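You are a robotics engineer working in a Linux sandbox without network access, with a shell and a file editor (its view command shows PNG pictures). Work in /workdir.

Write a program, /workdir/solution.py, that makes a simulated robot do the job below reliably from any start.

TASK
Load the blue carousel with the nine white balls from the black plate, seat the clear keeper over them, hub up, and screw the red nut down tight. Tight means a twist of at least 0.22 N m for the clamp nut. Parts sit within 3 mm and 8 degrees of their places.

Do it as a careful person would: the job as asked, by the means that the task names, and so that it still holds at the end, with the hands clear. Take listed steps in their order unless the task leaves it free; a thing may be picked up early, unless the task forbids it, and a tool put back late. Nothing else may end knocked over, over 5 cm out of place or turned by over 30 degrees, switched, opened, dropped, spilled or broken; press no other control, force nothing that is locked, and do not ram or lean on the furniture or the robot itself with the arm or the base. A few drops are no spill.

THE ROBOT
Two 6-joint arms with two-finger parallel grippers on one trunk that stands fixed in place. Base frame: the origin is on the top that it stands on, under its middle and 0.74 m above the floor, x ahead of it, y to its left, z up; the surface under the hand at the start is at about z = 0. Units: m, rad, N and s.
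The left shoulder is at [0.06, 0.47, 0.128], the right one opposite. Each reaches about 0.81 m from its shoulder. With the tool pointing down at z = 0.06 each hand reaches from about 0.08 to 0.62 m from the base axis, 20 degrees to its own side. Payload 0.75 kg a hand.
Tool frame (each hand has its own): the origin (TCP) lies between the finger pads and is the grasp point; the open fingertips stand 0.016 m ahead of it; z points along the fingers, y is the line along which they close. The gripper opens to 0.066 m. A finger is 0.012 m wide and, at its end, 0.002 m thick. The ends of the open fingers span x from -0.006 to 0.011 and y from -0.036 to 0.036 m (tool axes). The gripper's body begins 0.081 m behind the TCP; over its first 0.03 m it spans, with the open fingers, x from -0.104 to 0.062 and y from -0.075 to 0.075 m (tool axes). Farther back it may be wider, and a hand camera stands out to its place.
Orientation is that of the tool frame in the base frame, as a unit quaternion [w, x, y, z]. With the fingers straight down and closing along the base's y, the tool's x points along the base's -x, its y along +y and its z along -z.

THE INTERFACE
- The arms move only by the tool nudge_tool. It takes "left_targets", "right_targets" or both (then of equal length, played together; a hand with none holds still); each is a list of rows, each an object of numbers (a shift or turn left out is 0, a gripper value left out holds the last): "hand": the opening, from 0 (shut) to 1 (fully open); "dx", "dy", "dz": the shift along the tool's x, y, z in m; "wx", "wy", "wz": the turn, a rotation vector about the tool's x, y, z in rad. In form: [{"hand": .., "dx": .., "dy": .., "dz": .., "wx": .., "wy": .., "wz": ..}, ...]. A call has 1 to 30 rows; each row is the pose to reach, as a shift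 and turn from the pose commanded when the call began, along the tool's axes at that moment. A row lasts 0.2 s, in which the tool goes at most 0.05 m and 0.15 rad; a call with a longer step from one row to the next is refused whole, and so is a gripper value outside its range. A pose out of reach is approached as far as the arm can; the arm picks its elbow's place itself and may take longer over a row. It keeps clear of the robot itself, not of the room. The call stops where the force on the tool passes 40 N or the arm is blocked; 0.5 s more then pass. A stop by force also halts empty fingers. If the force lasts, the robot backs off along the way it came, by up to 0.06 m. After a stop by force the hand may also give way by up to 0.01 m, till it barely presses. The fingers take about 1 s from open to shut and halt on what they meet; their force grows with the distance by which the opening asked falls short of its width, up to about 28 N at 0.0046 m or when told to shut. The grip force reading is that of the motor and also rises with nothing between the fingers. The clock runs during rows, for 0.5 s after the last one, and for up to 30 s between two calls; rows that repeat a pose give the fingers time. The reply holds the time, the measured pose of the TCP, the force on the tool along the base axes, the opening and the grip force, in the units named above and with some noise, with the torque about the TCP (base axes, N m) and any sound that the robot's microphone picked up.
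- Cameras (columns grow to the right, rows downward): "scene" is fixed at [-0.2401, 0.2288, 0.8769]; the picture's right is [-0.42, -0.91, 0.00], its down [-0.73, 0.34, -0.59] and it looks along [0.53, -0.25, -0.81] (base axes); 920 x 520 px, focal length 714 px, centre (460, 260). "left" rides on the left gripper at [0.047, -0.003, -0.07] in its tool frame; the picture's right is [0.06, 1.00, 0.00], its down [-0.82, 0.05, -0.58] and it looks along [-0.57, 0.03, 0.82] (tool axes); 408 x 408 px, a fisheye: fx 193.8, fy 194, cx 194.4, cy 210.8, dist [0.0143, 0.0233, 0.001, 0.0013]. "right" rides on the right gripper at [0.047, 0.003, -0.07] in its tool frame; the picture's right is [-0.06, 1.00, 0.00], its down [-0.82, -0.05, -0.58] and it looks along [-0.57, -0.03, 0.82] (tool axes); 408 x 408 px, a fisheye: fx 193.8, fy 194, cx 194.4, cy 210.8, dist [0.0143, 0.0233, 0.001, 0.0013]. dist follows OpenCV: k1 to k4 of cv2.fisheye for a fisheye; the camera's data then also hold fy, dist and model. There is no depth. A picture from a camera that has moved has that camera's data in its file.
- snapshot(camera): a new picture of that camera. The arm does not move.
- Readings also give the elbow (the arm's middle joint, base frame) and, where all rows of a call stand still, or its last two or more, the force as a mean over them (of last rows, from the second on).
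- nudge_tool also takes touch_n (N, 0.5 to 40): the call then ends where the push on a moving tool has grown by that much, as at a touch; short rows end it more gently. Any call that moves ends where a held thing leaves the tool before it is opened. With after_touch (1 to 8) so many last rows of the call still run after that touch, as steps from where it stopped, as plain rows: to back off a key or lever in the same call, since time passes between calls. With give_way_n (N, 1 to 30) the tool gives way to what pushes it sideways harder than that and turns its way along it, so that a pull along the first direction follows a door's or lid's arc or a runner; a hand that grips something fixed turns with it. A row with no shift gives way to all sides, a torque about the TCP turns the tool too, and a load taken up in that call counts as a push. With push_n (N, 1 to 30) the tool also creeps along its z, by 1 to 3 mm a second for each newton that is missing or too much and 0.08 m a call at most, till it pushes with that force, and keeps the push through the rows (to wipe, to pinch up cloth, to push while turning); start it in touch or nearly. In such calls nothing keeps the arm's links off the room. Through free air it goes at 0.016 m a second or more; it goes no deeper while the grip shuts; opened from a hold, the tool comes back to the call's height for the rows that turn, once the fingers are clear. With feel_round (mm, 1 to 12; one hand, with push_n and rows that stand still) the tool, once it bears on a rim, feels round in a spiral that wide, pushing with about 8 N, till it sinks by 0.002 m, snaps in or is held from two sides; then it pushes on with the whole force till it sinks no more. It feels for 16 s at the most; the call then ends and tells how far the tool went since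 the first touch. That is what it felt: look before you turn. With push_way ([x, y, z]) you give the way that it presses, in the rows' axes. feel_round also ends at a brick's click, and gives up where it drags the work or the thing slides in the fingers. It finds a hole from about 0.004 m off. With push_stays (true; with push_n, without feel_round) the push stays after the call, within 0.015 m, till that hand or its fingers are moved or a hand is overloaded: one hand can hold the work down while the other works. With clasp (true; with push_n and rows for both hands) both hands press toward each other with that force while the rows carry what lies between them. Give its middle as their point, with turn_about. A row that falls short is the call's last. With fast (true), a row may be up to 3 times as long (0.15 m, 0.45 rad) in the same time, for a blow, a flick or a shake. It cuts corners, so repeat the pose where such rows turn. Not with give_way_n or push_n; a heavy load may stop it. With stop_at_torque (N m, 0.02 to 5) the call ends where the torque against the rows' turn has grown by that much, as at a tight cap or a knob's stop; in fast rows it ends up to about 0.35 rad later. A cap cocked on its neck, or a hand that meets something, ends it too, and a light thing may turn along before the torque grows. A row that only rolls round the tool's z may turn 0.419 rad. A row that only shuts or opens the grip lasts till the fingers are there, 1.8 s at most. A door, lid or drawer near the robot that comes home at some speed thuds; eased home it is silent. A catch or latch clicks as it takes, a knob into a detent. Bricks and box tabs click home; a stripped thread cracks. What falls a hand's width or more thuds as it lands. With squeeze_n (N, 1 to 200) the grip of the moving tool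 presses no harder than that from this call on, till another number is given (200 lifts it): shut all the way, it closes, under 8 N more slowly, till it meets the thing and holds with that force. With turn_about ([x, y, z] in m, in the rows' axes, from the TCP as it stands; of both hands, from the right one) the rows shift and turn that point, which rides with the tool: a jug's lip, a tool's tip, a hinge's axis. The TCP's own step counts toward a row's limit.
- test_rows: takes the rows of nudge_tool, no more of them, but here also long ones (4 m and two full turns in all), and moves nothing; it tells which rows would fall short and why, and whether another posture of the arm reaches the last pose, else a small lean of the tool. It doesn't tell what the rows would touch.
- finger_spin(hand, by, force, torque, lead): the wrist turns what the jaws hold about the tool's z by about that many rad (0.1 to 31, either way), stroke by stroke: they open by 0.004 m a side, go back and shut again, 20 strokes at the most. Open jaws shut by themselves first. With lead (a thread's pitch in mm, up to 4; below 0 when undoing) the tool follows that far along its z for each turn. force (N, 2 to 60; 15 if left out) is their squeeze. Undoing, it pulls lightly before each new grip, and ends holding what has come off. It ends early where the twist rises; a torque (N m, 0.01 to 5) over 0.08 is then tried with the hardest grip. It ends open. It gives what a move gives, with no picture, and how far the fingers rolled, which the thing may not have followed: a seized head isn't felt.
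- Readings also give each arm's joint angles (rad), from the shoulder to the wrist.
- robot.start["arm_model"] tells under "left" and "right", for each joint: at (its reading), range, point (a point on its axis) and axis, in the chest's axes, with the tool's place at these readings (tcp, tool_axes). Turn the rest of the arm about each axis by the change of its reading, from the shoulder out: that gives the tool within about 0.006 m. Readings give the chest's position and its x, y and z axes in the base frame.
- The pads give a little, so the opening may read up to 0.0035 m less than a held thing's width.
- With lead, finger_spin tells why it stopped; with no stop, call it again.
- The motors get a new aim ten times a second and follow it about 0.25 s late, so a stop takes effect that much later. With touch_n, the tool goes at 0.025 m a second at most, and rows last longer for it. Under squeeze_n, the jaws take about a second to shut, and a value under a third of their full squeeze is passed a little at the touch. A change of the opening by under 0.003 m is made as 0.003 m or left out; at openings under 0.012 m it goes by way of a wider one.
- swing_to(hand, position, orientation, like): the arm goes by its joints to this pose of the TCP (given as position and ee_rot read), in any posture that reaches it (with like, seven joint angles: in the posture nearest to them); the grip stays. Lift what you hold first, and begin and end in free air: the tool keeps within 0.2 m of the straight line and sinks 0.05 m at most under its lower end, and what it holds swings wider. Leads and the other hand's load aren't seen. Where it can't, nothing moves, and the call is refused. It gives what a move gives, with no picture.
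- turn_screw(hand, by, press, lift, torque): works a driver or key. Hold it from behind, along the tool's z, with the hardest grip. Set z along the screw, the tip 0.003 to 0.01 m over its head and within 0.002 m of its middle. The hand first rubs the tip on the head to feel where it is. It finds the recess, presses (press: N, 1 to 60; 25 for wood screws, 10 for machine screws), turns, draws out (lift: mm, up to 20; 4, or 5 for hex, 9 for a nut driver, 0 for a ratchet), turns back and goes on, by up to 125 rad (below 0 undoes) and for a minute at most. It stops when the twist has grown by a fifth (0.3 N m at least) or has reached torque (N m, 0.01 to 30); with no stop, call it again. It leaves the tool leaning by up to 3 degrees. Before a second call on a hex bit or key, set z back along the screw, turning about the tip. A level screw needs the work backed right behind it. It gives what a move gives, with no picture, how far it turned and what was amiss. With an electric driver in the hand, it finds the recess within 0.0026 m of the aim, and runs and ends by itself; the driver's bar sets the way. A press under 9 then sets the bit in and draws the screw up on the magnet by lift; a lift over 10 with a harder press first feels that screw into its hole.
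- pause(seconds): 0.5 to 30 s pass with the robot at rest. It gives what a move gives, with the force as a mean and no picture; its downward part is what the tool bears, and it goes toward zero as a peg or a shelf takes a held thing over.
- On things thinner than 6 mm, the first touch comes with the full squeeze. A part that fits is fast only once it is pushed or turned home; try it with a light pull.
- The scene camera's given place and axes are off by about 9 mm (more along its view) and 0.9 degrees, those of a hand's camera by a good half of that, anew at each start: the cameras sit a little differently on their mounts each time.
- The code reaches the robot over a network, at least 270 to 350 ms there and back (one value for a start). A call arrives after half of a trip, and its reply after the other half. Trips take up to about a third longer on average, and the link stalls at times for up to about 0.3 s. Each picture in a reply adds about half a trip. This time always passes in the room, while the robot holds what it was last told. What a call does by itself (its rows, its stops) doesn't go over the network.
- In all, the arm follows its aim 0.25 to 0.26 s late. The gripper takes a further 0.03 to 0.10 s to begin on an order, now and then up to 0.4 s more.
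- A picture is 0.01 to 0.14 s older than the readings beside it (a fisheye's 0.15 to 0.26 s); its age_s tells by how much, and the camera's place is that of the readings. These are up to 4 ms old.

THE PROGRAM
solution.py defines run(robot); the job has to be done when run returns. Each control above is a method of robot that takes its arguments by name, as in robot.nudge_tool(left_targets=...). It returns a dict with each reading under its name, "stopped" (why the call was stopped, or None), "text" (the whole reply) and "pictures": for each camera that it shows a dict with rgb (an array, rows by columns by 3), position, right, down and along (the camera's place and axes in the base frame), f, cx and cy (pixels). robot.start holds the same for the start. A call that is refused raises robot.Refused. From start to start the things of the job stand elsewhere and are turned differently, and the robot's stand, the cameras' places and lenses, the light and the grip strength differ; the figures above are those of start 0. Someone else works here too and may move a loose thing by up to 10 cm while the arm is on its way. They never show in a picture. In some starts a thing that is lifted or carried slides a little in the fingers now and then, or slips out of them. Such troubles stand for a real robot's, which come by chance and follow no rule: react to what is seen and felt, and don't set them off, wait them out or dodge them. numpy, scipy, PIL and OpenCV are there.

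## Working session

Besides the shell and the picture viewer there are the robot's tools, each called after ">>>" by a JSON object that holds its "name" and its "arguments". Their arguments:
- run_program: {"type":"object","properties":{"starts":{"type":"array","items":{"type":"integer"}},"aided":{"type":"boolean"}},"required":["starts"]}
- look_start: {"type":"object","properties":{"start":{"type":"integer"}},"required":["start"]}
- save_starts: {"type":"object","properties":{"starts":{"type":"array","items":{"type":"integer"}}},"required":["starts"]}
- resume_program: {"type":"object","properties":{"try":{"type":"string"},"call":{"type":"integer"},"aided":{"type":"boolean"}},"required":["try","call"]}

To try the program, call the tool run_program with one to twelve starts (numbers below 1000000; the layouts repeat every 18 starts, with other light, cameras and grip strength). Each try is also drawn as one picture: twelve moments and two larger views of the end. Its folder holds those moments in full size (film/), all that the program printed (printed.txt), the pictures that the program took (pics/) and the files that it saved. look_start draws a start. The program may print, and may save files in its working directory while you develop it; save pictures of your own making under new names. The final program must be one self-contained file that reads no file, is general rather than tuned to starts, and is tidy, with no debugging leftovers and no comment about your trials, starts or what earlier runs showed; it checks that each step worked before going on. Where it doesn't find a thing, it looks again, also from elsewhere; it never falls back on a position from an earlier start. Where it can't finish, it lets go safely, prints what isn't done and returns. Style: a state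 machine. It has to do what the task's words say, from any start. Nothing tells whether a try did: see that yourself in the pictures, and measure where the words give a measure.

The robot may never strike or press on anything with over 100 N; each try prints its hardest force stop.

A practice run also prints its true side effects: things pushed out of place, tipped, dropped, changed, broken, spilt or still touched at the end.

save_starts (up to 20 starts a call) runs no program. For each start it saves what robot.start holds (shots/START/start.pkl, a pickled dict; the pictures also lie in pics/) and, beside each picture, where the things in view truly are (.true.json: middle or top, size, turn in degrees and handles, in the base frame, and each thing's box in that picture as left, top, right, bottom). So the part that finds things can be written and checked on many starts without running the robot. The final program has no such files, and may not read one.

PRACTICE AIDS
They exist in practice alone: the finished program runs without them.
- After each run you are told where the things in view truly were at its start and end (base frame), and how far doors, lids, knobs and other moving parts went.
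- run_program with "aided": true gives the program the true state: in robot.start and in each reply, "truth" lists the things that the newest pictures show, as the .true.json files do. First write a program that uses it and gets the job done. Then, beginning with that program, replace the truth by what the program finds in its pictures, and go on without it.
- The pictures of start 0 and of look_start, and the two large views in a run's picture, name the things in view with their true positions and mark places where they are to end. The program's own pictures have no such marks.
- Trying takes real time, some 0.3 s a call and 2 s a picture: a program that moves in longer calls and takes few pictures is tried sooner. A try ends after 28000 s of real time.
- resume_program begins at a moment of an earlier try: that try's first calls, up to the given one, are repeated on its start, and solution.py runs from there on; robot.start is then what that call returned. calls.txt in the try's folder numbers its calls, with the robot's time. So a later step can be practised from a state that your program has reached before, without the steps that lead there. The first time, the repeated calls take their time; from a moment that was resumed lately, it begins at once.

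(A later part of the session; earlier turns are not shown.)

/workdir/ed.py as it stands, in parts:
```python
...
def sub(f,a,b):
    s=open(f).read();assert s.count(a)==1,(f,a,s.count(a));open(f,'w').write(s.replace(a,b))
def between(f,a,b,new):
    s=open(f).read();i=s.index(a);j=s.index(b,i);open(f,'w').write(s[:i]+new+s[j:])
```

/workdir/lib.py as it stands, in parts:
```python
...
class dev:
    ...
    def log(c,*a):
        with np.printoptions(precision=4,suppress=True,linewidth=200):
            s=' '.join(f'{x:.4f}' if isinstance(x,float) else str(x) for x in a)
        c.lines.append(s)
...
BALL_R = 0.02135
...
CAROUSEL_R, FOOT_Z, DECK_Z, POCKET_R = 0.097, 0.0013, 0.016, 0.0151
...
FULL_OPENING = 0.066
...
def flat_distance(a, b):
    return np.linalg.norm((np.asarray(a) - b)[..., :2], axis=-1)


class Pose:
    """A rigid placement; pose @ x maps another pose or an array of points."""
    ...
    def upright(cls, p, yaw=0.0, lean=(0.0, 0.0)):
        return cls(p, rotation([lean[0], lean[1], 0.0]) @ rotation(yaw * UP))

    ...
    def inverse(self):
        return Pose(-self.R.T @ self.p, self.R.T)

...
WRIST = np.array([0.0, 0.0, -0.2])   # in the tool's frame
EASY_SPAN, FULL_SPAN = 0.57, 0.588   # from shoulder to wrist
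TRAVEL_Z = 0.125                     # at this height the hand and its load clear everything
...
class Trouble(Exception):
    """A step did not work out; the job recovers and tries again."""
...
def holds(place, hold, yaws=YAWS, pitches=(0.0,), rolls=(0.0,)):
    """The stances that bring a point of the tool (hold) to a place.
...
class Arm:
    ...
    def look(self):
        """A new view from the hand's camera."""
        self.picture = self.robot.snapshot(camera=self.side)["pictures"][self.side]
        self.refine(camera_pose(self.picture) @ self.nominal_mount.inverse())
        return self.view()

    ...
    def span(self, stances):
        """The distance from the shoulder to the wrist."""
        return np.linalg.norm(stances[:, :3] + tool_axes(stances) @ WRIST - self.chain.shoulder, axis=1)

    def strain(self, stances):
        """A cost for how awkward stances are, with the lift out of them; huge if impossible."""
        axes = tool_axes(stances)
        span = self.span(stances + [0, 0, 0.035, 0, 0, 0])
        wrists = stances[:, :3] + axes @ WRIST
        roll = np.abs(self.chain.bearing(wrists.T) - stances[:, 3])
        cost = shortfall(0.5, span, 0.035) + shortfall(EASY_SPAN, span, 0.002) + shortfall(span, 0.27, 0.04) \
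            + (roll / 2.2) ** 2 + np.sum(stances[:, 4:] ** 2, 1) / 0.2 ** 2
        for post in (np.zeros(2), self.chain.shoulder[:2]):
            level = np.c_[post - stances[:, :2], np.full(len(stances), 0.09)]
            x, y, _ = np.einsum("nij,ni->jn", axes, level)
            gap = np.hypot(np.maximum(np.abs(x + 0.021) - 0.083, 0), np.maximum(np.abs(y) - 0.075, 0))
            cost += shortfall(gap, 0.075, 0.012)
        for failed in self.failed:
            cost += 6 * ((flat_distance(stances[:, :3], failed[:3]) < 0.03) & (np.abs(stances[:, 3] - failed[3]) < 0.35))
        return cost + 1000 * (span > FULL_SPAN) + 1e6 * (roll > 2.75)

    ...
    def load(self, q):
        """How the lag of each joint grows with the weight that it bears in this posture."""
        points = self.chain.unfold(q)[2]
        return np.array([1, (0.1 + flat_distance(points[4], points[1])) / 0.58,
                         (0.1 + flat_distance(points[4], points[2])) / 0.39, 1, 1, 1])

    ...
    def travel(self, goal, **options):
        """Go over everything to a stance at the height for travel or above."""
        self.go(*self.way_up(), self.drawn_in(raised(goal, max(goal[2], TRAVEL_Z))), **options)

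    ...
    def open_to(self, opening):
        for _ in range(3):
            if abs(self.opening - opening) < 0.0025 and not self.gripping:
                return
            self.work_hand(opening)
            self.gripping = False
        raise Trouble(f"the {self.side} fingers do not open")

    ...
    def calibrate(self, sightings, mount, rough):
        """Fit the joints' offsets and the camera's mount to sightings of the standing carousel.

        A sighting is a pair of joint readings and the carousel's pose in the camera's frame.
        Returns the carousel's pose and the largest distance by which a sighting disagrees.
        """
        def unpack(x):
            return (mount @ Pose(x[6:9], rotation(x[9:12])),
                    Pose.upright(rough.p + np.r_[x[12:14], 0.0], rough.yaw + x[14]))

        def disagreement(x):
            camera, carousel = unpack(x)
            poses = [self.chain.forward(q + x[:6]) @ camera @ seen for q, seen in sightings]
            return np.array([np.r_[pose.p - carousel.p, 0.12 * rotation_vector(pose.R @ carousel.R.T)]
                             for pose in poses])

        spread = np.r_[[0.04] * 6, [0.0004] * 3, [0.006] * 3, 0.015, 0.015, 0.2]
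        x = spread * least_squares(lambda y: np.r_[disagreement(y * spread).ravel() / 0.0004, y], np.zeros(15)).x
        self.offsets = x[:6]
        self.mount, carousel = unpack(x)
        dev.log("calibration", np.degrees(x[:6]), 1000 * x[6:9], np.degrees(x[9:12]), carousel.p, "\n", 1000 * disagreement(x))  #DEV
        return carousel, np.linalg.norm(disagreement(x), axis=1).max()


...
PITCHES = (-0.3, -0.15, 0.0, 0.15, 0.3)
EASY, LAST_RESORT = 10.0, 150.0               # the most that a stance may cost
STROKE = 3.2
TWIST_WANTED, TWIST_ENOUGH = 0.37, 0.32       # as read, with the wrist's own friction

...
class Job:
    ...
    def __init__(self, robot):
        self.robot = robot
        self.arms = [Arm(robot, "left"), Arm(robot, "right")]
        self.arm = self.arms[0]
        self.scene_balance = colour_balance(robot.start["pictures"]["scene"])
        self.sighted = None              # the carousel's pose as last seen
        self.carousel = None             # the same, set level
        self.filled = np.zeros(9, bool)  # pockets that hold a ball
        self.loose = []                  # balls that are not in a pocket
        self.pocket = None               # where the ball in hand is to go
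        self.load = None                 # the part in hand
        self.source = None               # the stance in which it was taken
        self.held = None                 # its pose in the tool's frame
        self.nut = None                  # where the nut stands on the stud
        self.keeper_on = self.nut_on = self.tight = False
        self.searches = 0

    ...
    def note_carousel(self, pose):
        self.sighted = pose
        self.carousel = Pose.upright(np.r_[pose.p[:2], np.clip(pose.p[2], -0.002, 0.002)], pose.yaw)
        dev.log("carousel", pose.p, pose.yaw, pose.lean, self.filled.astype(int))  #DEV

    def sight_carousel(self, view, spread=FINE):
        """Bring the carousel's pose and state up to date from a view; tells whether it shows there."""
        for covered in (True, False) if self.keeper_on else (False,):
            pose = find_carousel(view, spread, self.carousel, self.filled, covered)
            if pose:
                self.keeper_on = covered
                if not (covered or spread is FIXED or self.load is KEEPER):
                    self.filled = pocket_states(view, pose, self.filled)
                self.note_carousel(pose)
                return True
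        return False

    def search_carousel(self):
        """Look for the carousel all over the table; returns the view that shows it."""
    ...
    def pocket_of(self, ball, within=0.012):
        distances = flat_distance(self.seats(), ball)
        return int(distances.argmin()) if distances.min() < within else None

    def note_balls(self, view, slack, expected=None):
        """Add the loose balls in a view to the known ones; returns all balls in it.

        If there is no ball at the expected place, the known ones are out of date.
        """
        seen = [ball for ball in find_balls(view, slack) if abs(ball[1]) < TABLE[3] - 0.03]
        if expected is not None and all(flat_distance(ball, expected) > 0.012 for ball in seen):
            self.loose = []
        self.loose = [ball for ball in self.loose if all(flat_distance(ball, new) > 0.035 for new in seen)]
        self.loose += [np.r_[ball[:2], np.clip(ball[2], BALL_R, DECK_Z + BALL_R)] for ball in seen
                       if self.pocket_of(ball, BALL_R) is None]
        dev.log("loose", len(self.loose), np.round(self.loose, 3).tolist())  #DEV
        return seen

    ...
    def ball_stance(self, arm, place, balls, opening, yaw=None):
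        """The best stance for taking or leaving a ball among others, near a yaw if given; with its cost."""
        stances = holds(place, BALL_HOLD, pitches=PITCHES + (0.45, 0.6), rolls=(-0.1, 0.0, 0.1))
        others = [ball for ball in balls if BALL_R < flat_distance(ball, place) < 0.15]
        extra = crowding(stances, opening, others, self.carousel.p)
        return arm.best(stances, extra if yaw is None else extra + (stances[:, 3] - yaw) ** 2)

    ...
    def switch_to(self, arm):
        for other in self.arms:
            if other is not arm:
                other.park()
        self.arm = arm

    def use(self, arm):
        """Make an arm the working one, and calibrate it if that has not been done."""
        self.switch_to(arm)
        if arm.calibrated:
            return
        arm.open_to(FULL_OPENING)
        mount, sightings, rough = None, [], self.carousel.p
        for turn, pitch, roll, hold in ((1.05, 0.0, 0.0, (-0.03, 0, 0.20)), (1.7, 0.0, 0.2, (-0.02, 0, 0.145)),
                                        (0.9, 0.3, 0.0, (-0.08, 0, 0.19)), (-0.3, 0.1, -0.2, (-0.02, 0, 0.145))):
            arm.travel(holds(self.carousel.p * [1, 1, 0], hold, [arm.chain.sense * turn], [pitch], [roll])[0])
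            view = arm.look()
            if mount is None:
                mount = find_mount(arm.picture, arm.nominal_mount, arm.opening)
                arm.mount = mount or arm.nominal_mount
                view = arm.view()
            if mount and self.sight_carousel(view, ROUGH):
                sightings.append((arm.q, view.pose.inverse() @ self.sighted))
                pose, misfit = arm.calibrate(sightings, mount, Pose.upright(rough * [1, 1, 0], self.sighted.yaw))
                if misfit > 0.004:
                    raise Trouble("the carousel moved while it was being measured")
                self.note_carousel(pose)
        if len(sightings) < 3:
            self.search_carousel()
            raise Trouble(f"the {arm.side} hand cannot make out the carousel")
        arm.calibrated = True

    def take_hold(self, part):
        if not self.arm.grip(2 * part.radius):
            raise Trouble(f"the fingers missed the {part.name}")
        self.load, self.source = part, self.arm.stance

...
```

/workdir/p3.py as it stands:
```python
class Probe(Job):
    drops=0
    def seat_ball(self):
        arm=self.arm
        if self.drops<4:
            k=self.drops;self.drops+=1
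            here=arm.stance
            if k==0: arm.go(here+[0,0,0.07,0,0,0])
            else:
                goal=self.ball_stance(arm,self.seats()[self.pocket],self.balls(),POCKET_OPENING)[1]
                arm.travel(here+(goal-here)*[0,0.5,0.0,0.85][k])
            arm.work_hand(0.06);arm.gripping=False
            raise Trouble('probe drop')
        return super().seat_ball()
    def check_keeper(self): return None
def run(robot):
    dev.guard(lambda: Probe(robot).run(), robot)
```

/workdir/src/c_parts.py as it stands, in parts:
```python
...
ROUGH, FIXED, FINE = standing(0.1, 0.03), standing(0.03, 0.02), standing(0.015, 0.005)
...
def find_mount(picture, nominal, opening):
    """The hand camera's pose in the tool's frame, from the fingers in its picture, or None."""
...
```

```bash
cd /workdir && cat src/c_parts.py; cat build.py; cat dev_src.py; cat ed.py
```

```text
# ---------------------------------------------------------------- the parts

def carousel_outline(filled):
    """The outline of the open carousel with balls in the filled pockets."""
    balls = [seat + SEAT_Z * UP for seat in RING[filled]]
    blockers = [(ball, 1.06 * BALL_R) for ball in balls] + [(0.036 * UP, 1.2 * BOSS_R)]

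    def outline(eye):
        rows = [wall(eye, np.zeros(3), CAROUSEL_R, FOOT_Z, DECK_Z, 120, LESS_BLUE),
                circle(BOSS_Z * UP, BOSS_R, 32)]
        rows += [sphere(eye, ball, 32, DARKER) for ball in balls]
        rows += [circle(seat + DECK_Z * UP, POCKET_R, 24) for seat in RING[~filled]]
        return unhidden(np.vstack(rows), eye, blockers)
    return outline


def covered_outline(eye, height=BOSS_Z):
    """The rim and the holes of the keeper's sheet, by default as it sits on the carousel."""
    rows = [wall(eye, height * UP, KEEPER_R, *SHEET_Z, 120, LESS_TEAL)]
    rows += [wall(eye, seat + height * UP, HOLE_R, *SHEET_Z, 24, -LESS_TEAL, hole=True) for seat in RING]
    return unhidden(np.vstack(rows), eye, [((height + 0.01) * UP, 1.2 * HUB_R)])


def keeper_outline(eye):
    return np.vstack([covered_outline(eye, 0.0),
                      circle(HUB_EDGE_Z * UP, HUB_R, 48), circle(HUB_EDGE_Z * UP, BORE_R, 16)])


def nut_outline(eye):
    return np.vstack([wall(eye, np.zeros(3), NUT_R, COLLAR_Z, NUT_Z, 64, LESS_RED),
                      circle(NUT_Z * UP, BORE_R, 20)])


def ball_outline(eye):
    return sphere(eye, np.zeros(3), 48)


def standing(tilt, height):
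    """The spread for fit of a thing that stands level, anywhere on the table."""
    return [tilt, tilt, 1.0, 0.1, 0.1, height]


ROUGH, FIXED, FINE = standing(0.1, 0.03), standing(0.03, 0.02), standing(0.015, 0.005)


def whiteness(view, centres):
    """For balls at these places: the share of white on them, and the share that is in view."""
    shares = []
    for centre in centres:
        rim = sphere(view.pose.p, centre, 16)[:, :3]
        pixels = view.pixels(np.vstack([centre + k * (rim - centre) for k in (0.3, 0.55, 0.8)]))
        seen = view.sees(pixels)
        colours = sample(view.image, pixels)[seen]
        white = (colours.min(1) > 60) & (colours[:, 2] < 1.3 * colours[:, 0]) \
            & (colours[:, 0] < 1.6 * colours[:, 2])
        shares.append((np.sum(white) / max(len(white), 1), np.mean(seen)))
    return np.array(shares).T


def turned(pose):
    """The pose at evenly spread turns about its own z, through one sector."""
    return [pose @ Pose.upright(np.zeros(3), turn) for turn in (np.arange(12) / 12 - 0.5) * SECTOR]


def tipped(pose):
    """The pose, tipped a little and more in all directions."""
    return [Pose(pose.p, rotation(angle * way) @ pose.R) for angle in (0.14, 0.28) for way in unit(RING)]


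def best_of(results, enough):
    """The best in a series of (support, pose), which ends early at one that is good enough."""
    best = (0.0, None)
    for result in results:
        best = max(best, result, key=lambda entry: entry[0])
        if best[0] > enough:
            break
    return best


def pocket_states(view, pose, known):
    """Which pockets hold a ball; pockets that are out of sight keep their known state."""
    white, seen = whiteness(view, pose @ (RING + SEAT_Z * UP))
    return np.where(seen > 0.4, white > 0.8, known)


def find_carousel(view, spread, near, filled, covered=False):
    """The pose of the open or covered carousel, or None. Its pockets are numbered as in near."""
    def outline_at(pose):
        return covered_outline if covered else carousel_outline(pocket_states(view, pose, filled))

    def starts():
        outline = covered_outline if covered else carousel_outline(filled)
        if near:
            yield near
            yield from placements(view, turned(near), outline, 0.03)[:2]
        blue = np.clip(view.excess(2, 0), 0, 0.25)
        top = BOSS_Z if covered else DECK_Z
        for place in disc_candidates(view, blue, top, (0.0, 0.092), (0.102, 0.12), 0.03, 0.004)[:2]:
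            guesses = turned(Pose.upright(place, near.yaw if near else 0.0))
            yield from placements(view, guesses, outline, 0.03)[:3]

    def refine(pose):
        level = Pose.upright(pose.p * [1, 1, 0], pose.yaw)
        for reach in (6, 4, 3, 2, 1.5):
            pose = fit(view, pose, outline_at(pose), [reach], spread, level)
        share, hits = support(view, pose, outline_at(pose))
        dev.show(view, pose, outline_at(pose), f"{'covered' if covered else 'carousel'} {share:.2f} {hits} {pose.p[2]:.4f}")  #DEV
        stands = abs(pose.p[2]) < 0.005 + 1.5 * spread[5] and pose.tilt < 0.08 + spread[0]
        return (share if hits > 60 and stands else 0), pose

    share, pose = best_of(map(refine, starts()), 0.55)
    unmoved = near and pose and flat_distance(pose.p, near.p) < 0.004
    return pose if share > (0.36 if unmoved else 0.45) else None


def find_keeper(view, spread):
    """The pose of the keeper where it lies, on the table or askew on something, or None."""
    teal = np.clip(np.minimum(view.excess(1, 0), view.excess(2, 0)), -0.02, 0.08) * (view.excess(1, 2) < 0.04)

    def starts():
        for height in (0.0, 0.03, 0.06):
            other = (view.excess(2, 1) > 0.09 + height) | (view.image.max(2) < 45)
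            for place in disc_candidates(view, teal, height + SHEET_Z[1], (0.02, 0.09), (0.097, 0.115),
                                         0.008, 0.004, other)[:2 if height else 4]:
                guesses = turned(Pose(place + height * UP))
                if height:
                    guesses = [pose for guess in guesses[::2] for pose in [guess] + tipped(guess)]
                yield from placements(view, guesses, keeper_outline, 0.02)[:2]

    def refine(start):
        pose = fit(view, start, keeper_outline, (8, 6, 4, 3, 2, 1.5), spread if start.p[2] < 0.01 else ROUGH)
        share, hits = support(view, pose, keeper_outline, 1.2)
        dev.show(view, pose, keeper_outline, f"keeper {share:.2f} {hits} {pose.p[2]:.4f}")  #DEV
        return (share if hits > 60 else 0), pose

    share, pose = best_of(map(refine, starts()), 0.6)
    return pose if share > 0.5 else None


def redness(view):
    return np.clip(np.minimum(view.excess(0, 1), view.excess(0, 2)), 0, 0.25)


def find_nut(view, spread, height=0.0):
    """The pose of the nut where it stands at about this height, or None."""
    for place in disc_candidates(view, redness(view), height + NUT_Z - 0.003,
                                 (0.0, 0.017), (0.024, 0.034), 0.08, 0.002):
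        pose = fit(view, Pose(place + height * UP), nut_outline, (8, 5, 3, 2, 1.5), spread)
        share, hits = support(view, pose, nut_outline, 1.2)
        dev.show(view, pose, nut_outline, f"nut {share:.2f} {hits}")  #DEV
        if share > 0.5 and hits > 20:
            return pose
    return None


def fit_ball(view, centre, spread):
    """The middle of the white ball that is near this place, or None."""
    size = view.focal[0] * BALL_R / np.linalg.norm(centre - view.pose.p)
    reaches = np.maximum([0.3 * size, 0.18 * size, 0.1 * size, 0, 0], 1.5)
    pose = fit(view, Pose(centre), ball_outline, reaches, [1e-3] * 3 + list(spread))
    share, hits = support(view, pose, ball_outline)
    white, seen = whiteness(view, [pose.p])[:, 0]
    dev.show(view, pose, ball_outline, f"ball {share:.2f} {hits} {white:.2f} {pose.p[2]:.4f}")  #DEV
    return pose.p if share > 0.6 and hits >= 20 and white > 0.85 else None


def find_again(view, expected, outline, spread):
    """The pose of a part that may have slid or tipped a little from the expected one, or None."""
    def starts():
        yield expected
        shifted = [expected.shifted(height * UP) for height in (0.0, -0.005, 0.005, -0.01)]
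        yield from placements(view, shifted, outline, 0.01)[:2]
        yield from placements(view, tipped(expected), outline, 0.006)[:4]

    def refine(start):
        pose = fit(view, start, outline, (8, 6, 4, 3, 2, 1.5), spread, start)
        share, hits = support(view, pose, outline)
        return (share if hits >= 20 else 0), pose

    share, pose = best_of(map(refine, starts()), 0.65)
    dev.show(view, pose or expected, outline, f"again {share:.2f}")  #DEV
    return pose if share > 0.4 else None


def find_balls(view, slack):
    """The middles of the balls in view; slack is the doubt about their height."""
    white = cv2.GaussianBlur(view.image.min(2), (0, 0), 0.8)
    grid, level, valid = view.from_above(white, SEAT_Z - 0.004, 0.003)
    valid &= level > 70
    centres = grid[valid]
    sight = unit(centres - view.pose.p)
    first = unit(np.cross(sight, [0.6, 0.8, 0.0]))
    pixels = view.pixels(centres)
    across, along = (view.pixels(centres + BALL_R * way) - pixels for way in (first, np.cross(sight, first)))
    angles = np.arange(16)[:, None, None] * np.pi / 8
    spokes = np.cos(angles) * across + np.sin(angles) * along
    inside, outside = sample(white, pixels + 0.75 * spokes), sample(white, pixels + 1.25 * spokes)
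    contrast = 0.2 * np.tanh(4 * (inside - outside) / (inside + outside + 20))
    score = np.zeros(valid.shape)
    score[valid] = np.mean(contrast * view.sees(pixels + 1.25 * spokes), 0)
    balls = []
    for at in peaks(ndimage.uniform_filter(score, 2), 0.03, 9, 30):
        ball = fit_ball(view, grid[at], (0.05, 0.05, 0.03))
        plausible = ball is not None and BALL_R - slack < ball[2] < DECK_Z + BALL_R + slack
        if plausible and all(flat_distance(ball, other) > BALL_R for other in balls):
            balls.append(ball)
    return balls


# ---------------------------------------------------------------- the fingers, in the tool's frame

FINGER_EDGES = 1e-3 * np.array([[[-23.8, 6.2, -45.0], [-2.8, 0.3, 12.7]],     # inner
                                [[0.7, 0.0, 15.75], [5.6, 0.0, 15.75]],       # tip
                                [[8.7, 3.1, 12.9], [15.2, 17.8, -20.0]]])     # outer
FINGER_SHADE = 1e-3 * np.array([[-33, 7, -68], [-1.7, 0, 16], [8.1, 0, 16], [8.1, 2, 16],
                                [19, 26, -38], [28, 30, -46], [28, 70, -52], [28, 200, -70],
                                [-60, 200, -95], [-60, 7, -95]])


def finger_outline(opening):
    rows = []
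    for side in ([1, 1, 1], [1, -1, 1]):
        for (start, end), count, outward in zip(FINGER_EDGES, (24, 5, 20),
                                                ([0, -1, 0], [0, -1, 0], [1, 0, 0])):
            places = np.linspace(start, end, count) + [0, opening / 2, 0]
            rest = np.r_[np.multiply(outward, side), unit(end - start) * side, -DARKER]
            rows.append(np.hstack([places * side, np.tile(rest, (count, 1))]))
    rows = np.vstack(rows)
    return lambda eye: rows


def find_mount(picture, nominal, opening):
    """The hand camera's pose in the tool's frame, from the fingers in its picture, or None."""
    view, outline = View(picture, nominal), finger_outline(opening)
    rows = outline(None)
    shifts = 0.003 * (np.indices((11, 11, 11)).reshape(3, -1).T - 5)
    grey = np.log(cv2.GaussianBlur(view.image.mean(2), (0, 0), 1.5) + 20)
    beside, within = (sample(grey, view.pixels(rows[:, :3] + k * rows[:, 3:6] + shifts[:, None]))
                      for k in (0.0015, -0.0015))
    start = Pose(shifts[np.argmax(np.sum(np.clip(beside - within, 0, 1), 1))])
    fingers = fit(view, start, outline, (8, 5, 3, 2, 1.5), [0.008] * 3 + [0.05] * 3)
    share = support(view, fingers, outline)[0]
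    dev.show(view, fingers, outline, f"fingers {share:.2f}")  #DEV
    return fingers.inverse() @ nominal if share > 0.75 else None
import sys,glob,re
def build(extra=None,final=False,out='solution.py',parts=None):
    files=sorted(glob.glob('src/*.py')) if parts is None else [f for f in sorted(glob.glob('src/*.py')) if f[4] in parts]
    s=''.join(open(f).read() for f in files)
    if final: s=''.join(l for l in s.splitlines(True) if not l.rstrip().endswith('#DEV'))
    else: s=s.replace('import dev  #DEV\n',open('dev_src.py').read())
    if extra: s+='\n\n'+open(extra).read()
    open(out,'w').write(s);compile(s,out,'exec')
if __name__=='__main__':
    a=sys.argv[1:]
    if a==['final']: build(final=True)
    else: build(a[0] if a else None); build(out='lib.py')
class dev:
    import pickle as _pk, os as _os
    lines=[];data=[];shown=[];last=None;views=0;keep=True
    @classmethod
    def log(c,*a):
        with np.printoptions(precision=4,suppress=True,linewidth=200):
            s=' '.join(f'{x:.4f}' if isinstance(x,float) else str(x) for x in a)
        c.lines.append(s)
    @classmethod
    def note(c,**k): c.data.append(k)
    @classmethod
    def show(c,view,pose,outline,text):
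        rows=outline(pose.inverse()@view.pose.p);px=view.pixels(pose@rows[:,:3])
        if not hasattr(view,'marks'): view.marks=[]
        if not text.startswith('ball'): c.log('      fit',text)
        view.marks.append((px[view.sees(px)].astype(np.float32),text))
    @classmethod
    def view(c,view,picture,name,**k):
        if not hasattr(view,'marks'): view.marks=[]
        view.number=c.views;c.views+=1
        pic=dict(picture);pic['rgb']=cv2.imencode('.png',pic['rgb'])[1]
        c.data.append(dict(kind='view',n=view.number,name=name,pic=pic,pose=(view.pose.p,view.pose.R),marks=view.marks,usable=cv2.imencode('.png',view.usable.astype(np.uint8))[1],**k))
        c.log('   view',view.number,name)
    ncall=0
    @classmethod
    def call(c,arm,control,arguments):
        r=arm.reply
        a={k:(len(v) if k.endswith('targets') else v) for k,v in arguments.items() if k not in ('position','orientation','like','hand')}
        c.log(f"  #{c.ncall} t={r['time_s']} {arm.side[0]} {control}",a,'at',arm.stance,'w',arm.opening,'g',arm.reading('grasp_force'),'q3',round(arm.q[2],2),'F',arm.reading('contact_force'),'Tz',arm.reading('wrist_torque')[2],'STOP '+str(r['stopped']) if r['stopped'] else '',{k:v for k,v in r.items() if not k.startswith(('left','right','chest','time_s','text','stopped','pictures','truth'))} or '')
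        if control!='swing_to' and (control!='nudge_tool' or len(a)>1 or r['stopped']): c.log('     text:',' | '.join(l for l in r['text'].splitlines() if not l.startswith(('left_','right_','chest','time_s'))))
        if 'truth' in r:
            for t in r['truth']:
                if t['name']!='sample ball':
                    v=(t['centre'],t['yaw'],t['tilt']);o=c.truth.get(t['name'])
                    if o is None or np.abs(np.subtract(o[0],v[0])).max()>0.0015 or abs(o[2]-v[2])>1: c.log('     TRUTH',t['name'],v);c.truth[t['name']]=v
    truth={}
    @classmethod
    def guard(c,f,robot):
        for name in ('nudge_tool','snapshot','swing_to','pause','test_rows'):
            def wrapped(_f=getattr(robot,name),**k):
                c.ncall+=1;return _f(**k)
            try: setattr(robot,name,wrapped)
            except Exception as e: c.log('nowrap',e)
        try: f()
        except Exception:
            import traceback;c.log(traceback.format_exc());print(traceback.format_exc()[-700:])
        finally: c.save()
    @classmethod
    def save(c):
        open('log.txt','w').write('\n'.join(c.lines)+'\n');c._pk.dump(c.data,open('log.pkl','wb'))
import os;os.chdir('/workdir')
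A,B,C,D,E='src/a_base.py','src/b_view.py','src/c_parts.py','src/d_arm.py','src/e_job.py'
def sub(f,a,b):
    s=open(f).read();assert s.count(a)==1,(f,a,s.count(a));open(f,'w').write(s.replace(a,b))
def between(f,a,b,new):
    s=open(f).read();i=s.index(a);j=s.index(b,i);open(f,'w').write(s[:i]+new+s[j:])
```

```bash
cd /workdir && grep -n "calibration" -A0 runs/00[789]_start*/log.txt | awk -F'calibration' '{print $1, substr($2,1,75)}' | grep -E "start45|start48|start44" | head -30; python3 - <<'E'
import pickle
s=pickle.load(open('shots/0/start.pkl','rb'))
print(s['arm_model']['left']['range'])
E
```

```text
runs/009_start44/log.txt:23:  [-0.4145 -0.2673  0.2617  4.6974 -0.5762  0.047 ] [ 0.0043 -0.0099  0.    
runs/009_start44/log.txt:31:  [-0.5612 -0.2185  0.1144  4.8729 -0.5925 -0.8987] [ 0.0268 -0.1733 -0.0068
runs/009_start44/log.txt:40:  [-0.6095 -0.1516  0.0097  5.0908 -0.3772 -1.1673] [ 0.0505 -0.1071  0.0126
runs/009_start44/log.txt:50:  [-0.565  -0.2789  0.2167  4.8778 -0.384  -0.6867] [-0.1979 -0.3531 -0.2178
runs/009_start44/log.txt:300:  [ 0.877  -0.391   0.2221 -1.04   -1.7491  0.0414] [ 0.0016 -0.0142  0.0034
runs/009_start44/log.txt:308:  [ 0.6198 -0.0605 -0.2188 -0.8128 -1.46   -2.4658] [ 0.0143 -0.0429 -0.0479
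runs/009_start44/log.txt:317:  [ 0.6705 -0.1945  0.0227 -0.7934 -1.6534 -3.073 ] [-0.1251  0.1285 -0.2715
runs/009_start44/log.txt:327:  [ 0.7355 -0.4415  0.4256 -0.9844 -1.7277 -2.6435] [ 0.1789 -0.1751 -0.9614
runs/009_start45/log.txt:25:  [ 0.4082  0.2982 -1.4263  1.2625 -3.2255  0.002 ] [-0.0025 -0.0031  0.0104
runs/009_start45/log.txt:37:  [ -1.8293 -23.5063  32.251   -1.5827 -19.792  -15.4688] [-6.2395 -1.0534 -
runs/009_start48/log.txt:21:  [-0.4528  0.1717 -0.0895 -3.1042 -0.942   0.0222] [ 0.0017 -0.0038  0.0035
runs/009_start48/log.txt:29:  [-0.5152  0.0923  0.0206 -3.1331 -1.0138 -0.9759] [ 0.0107 -0.0402 -0.0031
runs/009_start48/log.txt:38:  [-0.5033  0.4354 -0.5108 -3.1026 -0.7777 -0.5757] [-0.0329 -0.0184 -0.0381
runs/009_start48/log.txt:48:  [-0.4913  0.3312 -0.356  -3.2742 -0.7918 -0.3732] [-0.1835 -0.0488 -0.0753
[[-3.05433, 3.05433], [-1.81514, 1.22173], [0.0, 0.0], [0.03491, 3.10669], [-3.05433, 3.05433], [-1.8326, 2.19911], [-3.05433, 3.05433]]
```

```bash
cd /workdir && cp -r src src_009 && python3 - <<'E'
from ed import *
# calibration only when consistent
sub(D,'''        Returns the carousel's pose and the largest distance by which a sighting disagrees.
''','''        Returns the carousel's pose, or None if the sightings do not agree.
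''')
between(D,'''        self.offsets = x[:6]
''','''        dev.log("calibration"''','')
sub(D,''', carousel.p, "\\n", 1000 * disagreement(x))  #DEV
        return carousel, np.linalg.norm(disagreement(x), axis=1).max()''',''', "norm", np.linalg.norm(x / spread), "misfit", 1000 * np.linalg.norm(disagreement(x), axis=1).max())  #DEV
        if np.linalg.norm(disagreement(x), axis=1).max() > 0.003 or np.linalg.norm(x / spread) > 9:
            return None
        self.offsets = x[:6]
        self.mount, carousel = unpack(x)
        return carousel''')
between(E,'''    def use(self, arm):''','''    def take_hold''','''    def use(self, arm):
        """Make an arm the working one, and calibrate it if that has not been done."""
        self.switch_to(arm)
        arm.calibrated = arm.calibrated or self.calibrate(arm)
        if not arm.calibrated:
            arm.offsets = np.zeros(6)
            self.search_carousel()
            raise Trouble(f"the {arm.side} hand's views of the carousel are unclear or disagree")

    def calibrate(self, arm):
        """Measure the carousel from several stances; tells whether the arm could be calibrated on it."""
        arm.open_to(FULL_OPENING)
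        mount, sightings, rough = None, [], self.carousel.p * [1, 1, 0]
        for turn, pitch, roll, hold in SURVEY_STANCES:
            arm.travel(holds(self.carousel.p * [1, 1, 0], hold, [arm.chain.sense * turn], [pitch], [roll])[0])
            view = arm.look()
            if mount is None:
                mount = find_mount(arm.picture, arm.nominal_mount, arm.opening)
                arm.mount = mount or arm.nominal_mount
                view = arm.view()
            if mount and self.sight_carousel(view, ROUGH):
                sightings.append((arm.q, view.pose.inverse() @ self.sighted))
                pose = arm.calibrate(sightings, mount, Pose.upright(rough, self.sighted.yaw))
                if pose is None:
                    return False
                self.note_carousel(pose)
        return len(sightings) >= 3

''')
sub(E,'''STROKE = 3.2
''','''SURVEY_STANCES = (                            # yaw, pitch, roll, the carousel's place in the tool's frame
    (1.05, 0.0, 0.0, (-0.03, 0, 0.20)), (1.7, 0.0, 0.2, (-0.02, 0, 0.145)),
    (0.9, 0.3, 0.0, (-0.08, 0, 0.19)), (-0.3, 0.1, -0.2, (-0.02, 0, 0.145)))
STROKE = 3.2
''')
# least span
sub(D,'''EASY_SPAN, FULL_SPAN = 0.57, 0.588   # from shoulder to wrist''','''LEAST_SPAN, EASY_SPAN, FULL_SPAN = 0.22, 0.57, 0.588   # from shoulder to wrist''')
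sub(D,'''cost += 6 * ((flat''','''cost += 20 * ((flat''')
sub(D,'''        return cost + 1000 * (span > FULL_SPAN) + 1e6 * (roll > 2.75)''','''        return cost + 1000 * ((span > FULL_SPAN) | (self.span(stances) < LEAST_SPAN)) + 1e6 * (roll > 2.75)''')
# ghosts
sub(E,'''        self.carousel = None             # the same, set level
''','''        self.carousel = None             # the same, set level
        self.sighted_in = None           # the view that showed it
''')
sub(E,'''                self.note_carousel(pose)
                return True
''','''                self.note_carousel(pose)
                self.sighted_in = view
                return True
''')
sub(E,'''        dev.log("carousel", pose.p''','''        self.loose = [ball for ball in self.loose if self.pocket_of(ball, BALL_R) is None]
        dev.log("carousel", pose.p''')
sub(E,'''        self.loose += [np.r_[ball[:2], np.clip(ball[2], BALL_R, DECK_Z + BALL_R)] for ball in seen
                       if self.pocket_of(ball, BALL_R) is None]
''','''        unsure = 0.0 if view is self.sighted_in else CAROUSEL_R + 0.005
        self.loose += [np.r_[ball[:2], np.clip(ball[2], BALL_R, DECK_Z + BALL_R)] for ball in seen
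                       if self.pocket_of(ball, BALL_R) is None and flat_distance(ball, self.carousel.p) >= unsure]
''')
sub(E,'''pitches=PITCHES + (0.45, 0.6), rolls''','''pitches=PITCHES + (0.45, 0.6, 0.75), rolls''')
E
grep -n "Chain\|posture\|limits" src/*.py t*.py p3.py | head -20; python3 build.py && python3 t2.py 2>&1 | tail -20
```

```text
src/a_base.py:27:TABLE = (-0.12, 0.70, -0.62, 0.62)   # x and y limits of the area that is searched
src/d_arm.py:20:class Chain:
src/d_arm.py:25:        self.zero, self.limits = np.array(model["at"])[JOINTS], np.array(model["range"])[JOINTS]
src/d_arm.py:59:    def posture(self, stance):
src/d_arm.py:117:        self.chain = Chain(robot.start, side)
src/d_arm.py:219:        """How the lag of each joint grows with the weight that it bears in this posture."""
8 9 9 9  L(0)>7(5,0.32) L(0)>8(7,0.32) L(0)>6(4,0.32) L(0)>0(4,0.32) L(0)>5(1,0.10) L(0)>1(1,0.15) L(0)>4(0,0.00) L(0)>3(1,0.10) L(0)>2(0,0.10) 0.6 0.31
      [('r', np.float64(0.0), [0.5, 0.0, 0.0]), ('r', np.float64(0.2), [0.8, 0.0, 0.0])] [array([3.9]), array([0.3])]
9 9 9 9  L(0)>7(3,0.30) L(0)>8(3,0.18) L(0)>6(2,0.18) L(0)>5(2,0.18) L(0)>4(2,0.10) L(0)>0(2,0.10) L(0)>3(0,0.10) L(0)>2(0,0.10) L(0)>1(0,0.10) 0.5 0.27
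      [('r', np.float64(0.4), [1.1, 0.0, 0.0]), ('r', np.float64(3.5), [1.0, 0.0, 0.0])] [array([1.4]), array([0.5])]
10 9 9 10  L(0)>7(7,0.46) L(0)>6(6,0.32) L(0)>0(4,0.32) L(0)>5(2,0.18) L(0)>1(2,0.18) L(0)>4(0,0.00) L(0)>3(1,0.10) L(0)>2(0,0.10) R4(0)>8(0,0.10) L(0)>4(1,0.10) 0.6 0.34
      [('r', np.float64(0.1), [1.0, 0.0, 0.0]), ('r', np.float64(0.0), [0.8, 0.0, 0.0])] [array([83.8]), array([0.3])]
11 9 9 9  L(0)>8(5,0.32) L(0)>7(8,0.32) L(0)>0(5,0.32) L(0)>6(3,0.18) L(0)>1(1,0.18) L(0)>5(1,0.15) L(0)>2(0,0.00) L(0)>3(0,0.00) L(1)>4(0,0.10) 0.7 0.29
      [('r', np.float64(6.1), [0.7, 0.1, -0.11]), ('r', np.float64(7.7), [0.8, 0.11, -0.1])] [array([4.]), array([18.4])]
12 9 9 9  L(0)>7(3,0.18) L(0)>8(3,0.18) L(0)>6(2,0.18) L(0)>5(2,0.18) L(0)>0(1,0.10) L(0)>4(1,0.10) L(0)>3(0,0.10) L(0)>2(0,0.10) L(0)>1(0,0.10) 0.8 0.31
      [('r', np.float64(0.5), [0.9, 0.0, 0.0]), ('r', np.float64(0.5), [0.8, 0.0, 0.0])] [array([1.2]), array([0.7])]
13 9 9 10  L(0)>7(7,0.46) L(0)>6(6,0.32) L(0)>0(4,0.32) L(0)>5(2,0.18) L(0)>1(1,0.18) L(0)>4(1,0.15) L(0)>2(0,0.00) L(0)>3(1,0.10) R0(0)>8(0,0.00) L(0)>0(5,0.32) 0.7 0.38
      [('r', np.float64(0.2), [0.8, 0.0, 0.0]), ('r', np.float64(0.0), [0.7, 0.0, 0.0])] [array([81.4]), array([0.3])]
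14 9 9 9  L(0)>5(3,0.15) L(0)>4(3,0.18) L(0)>7(2,0.18) L(0)>6(3,0.00) L(0)>8(2,0.18) L(0)>0(1,0.18) L(0)>3(1,0.10) L(0)>2(0,0.10) L(0)>1(0,0.10) 0.5 0.31
      [('r', np.float64(0.9), [1.5, 0.0, 0.0]), ('r', np.float64(0.6), [0.9, 0.0, 0.0])] [array([0.6]), array([1.])]
15 9 9 9  L(0)>8(3,0.32) L(0)>7(4,0.18) L(0)>0(3,0.10) L(0)>6(1,0.18) L(0)>1(1,0.10) L(0)>5(0,0.00) L(0)>3(0,0.00) L(0)>4(1,0.10) L(1)>2(0,0.10) 0.6 0.3
      [('r', np.float64(1.4), [1.0, 0.0, 0.0]), ('r', np.float64(6.0), [0.8, 0.11, -0.1])] [array([1.6]), array([1.6])]
16 9 9 9  L(0)>8(1,0.15) L(0)>7(1,0.10) L(0)>0(1,0.00) L(0)>6(0,0.00) L(0)>1(0,0.00) L(0)>5(0,0.00) L(0)>4(0,0.00) L(0)>3(0,0.00) L(0)>2(0,0.10) 0.6 0.23
      [('r', np.float64(8.3), [0.6, 0.08, -0.12]), ('r', np.float64(7.9), [1.1, 0.13, -0.07])] [array([0.3]), array([1202.7])]
17 9 9 9  L(0)>7(6,0.32) L(0)>6(5,0.32) L(0)>0(4,0.32) L(0)>5(1,0.18) L(0)>1(1,0.15) L(0)>4(0,0.00) L(0)>2(0,0.00) L(0)>3(1,0.10) R(4)>8(0,0.10) 0.4 0.26
      [('r', np.float64(0.0), [0.9, 0.0, 0.0]), ('r', np.float64(0.2), [0.9, 0.0, 0.0])] [array([26.3]), array([0.3])]
```

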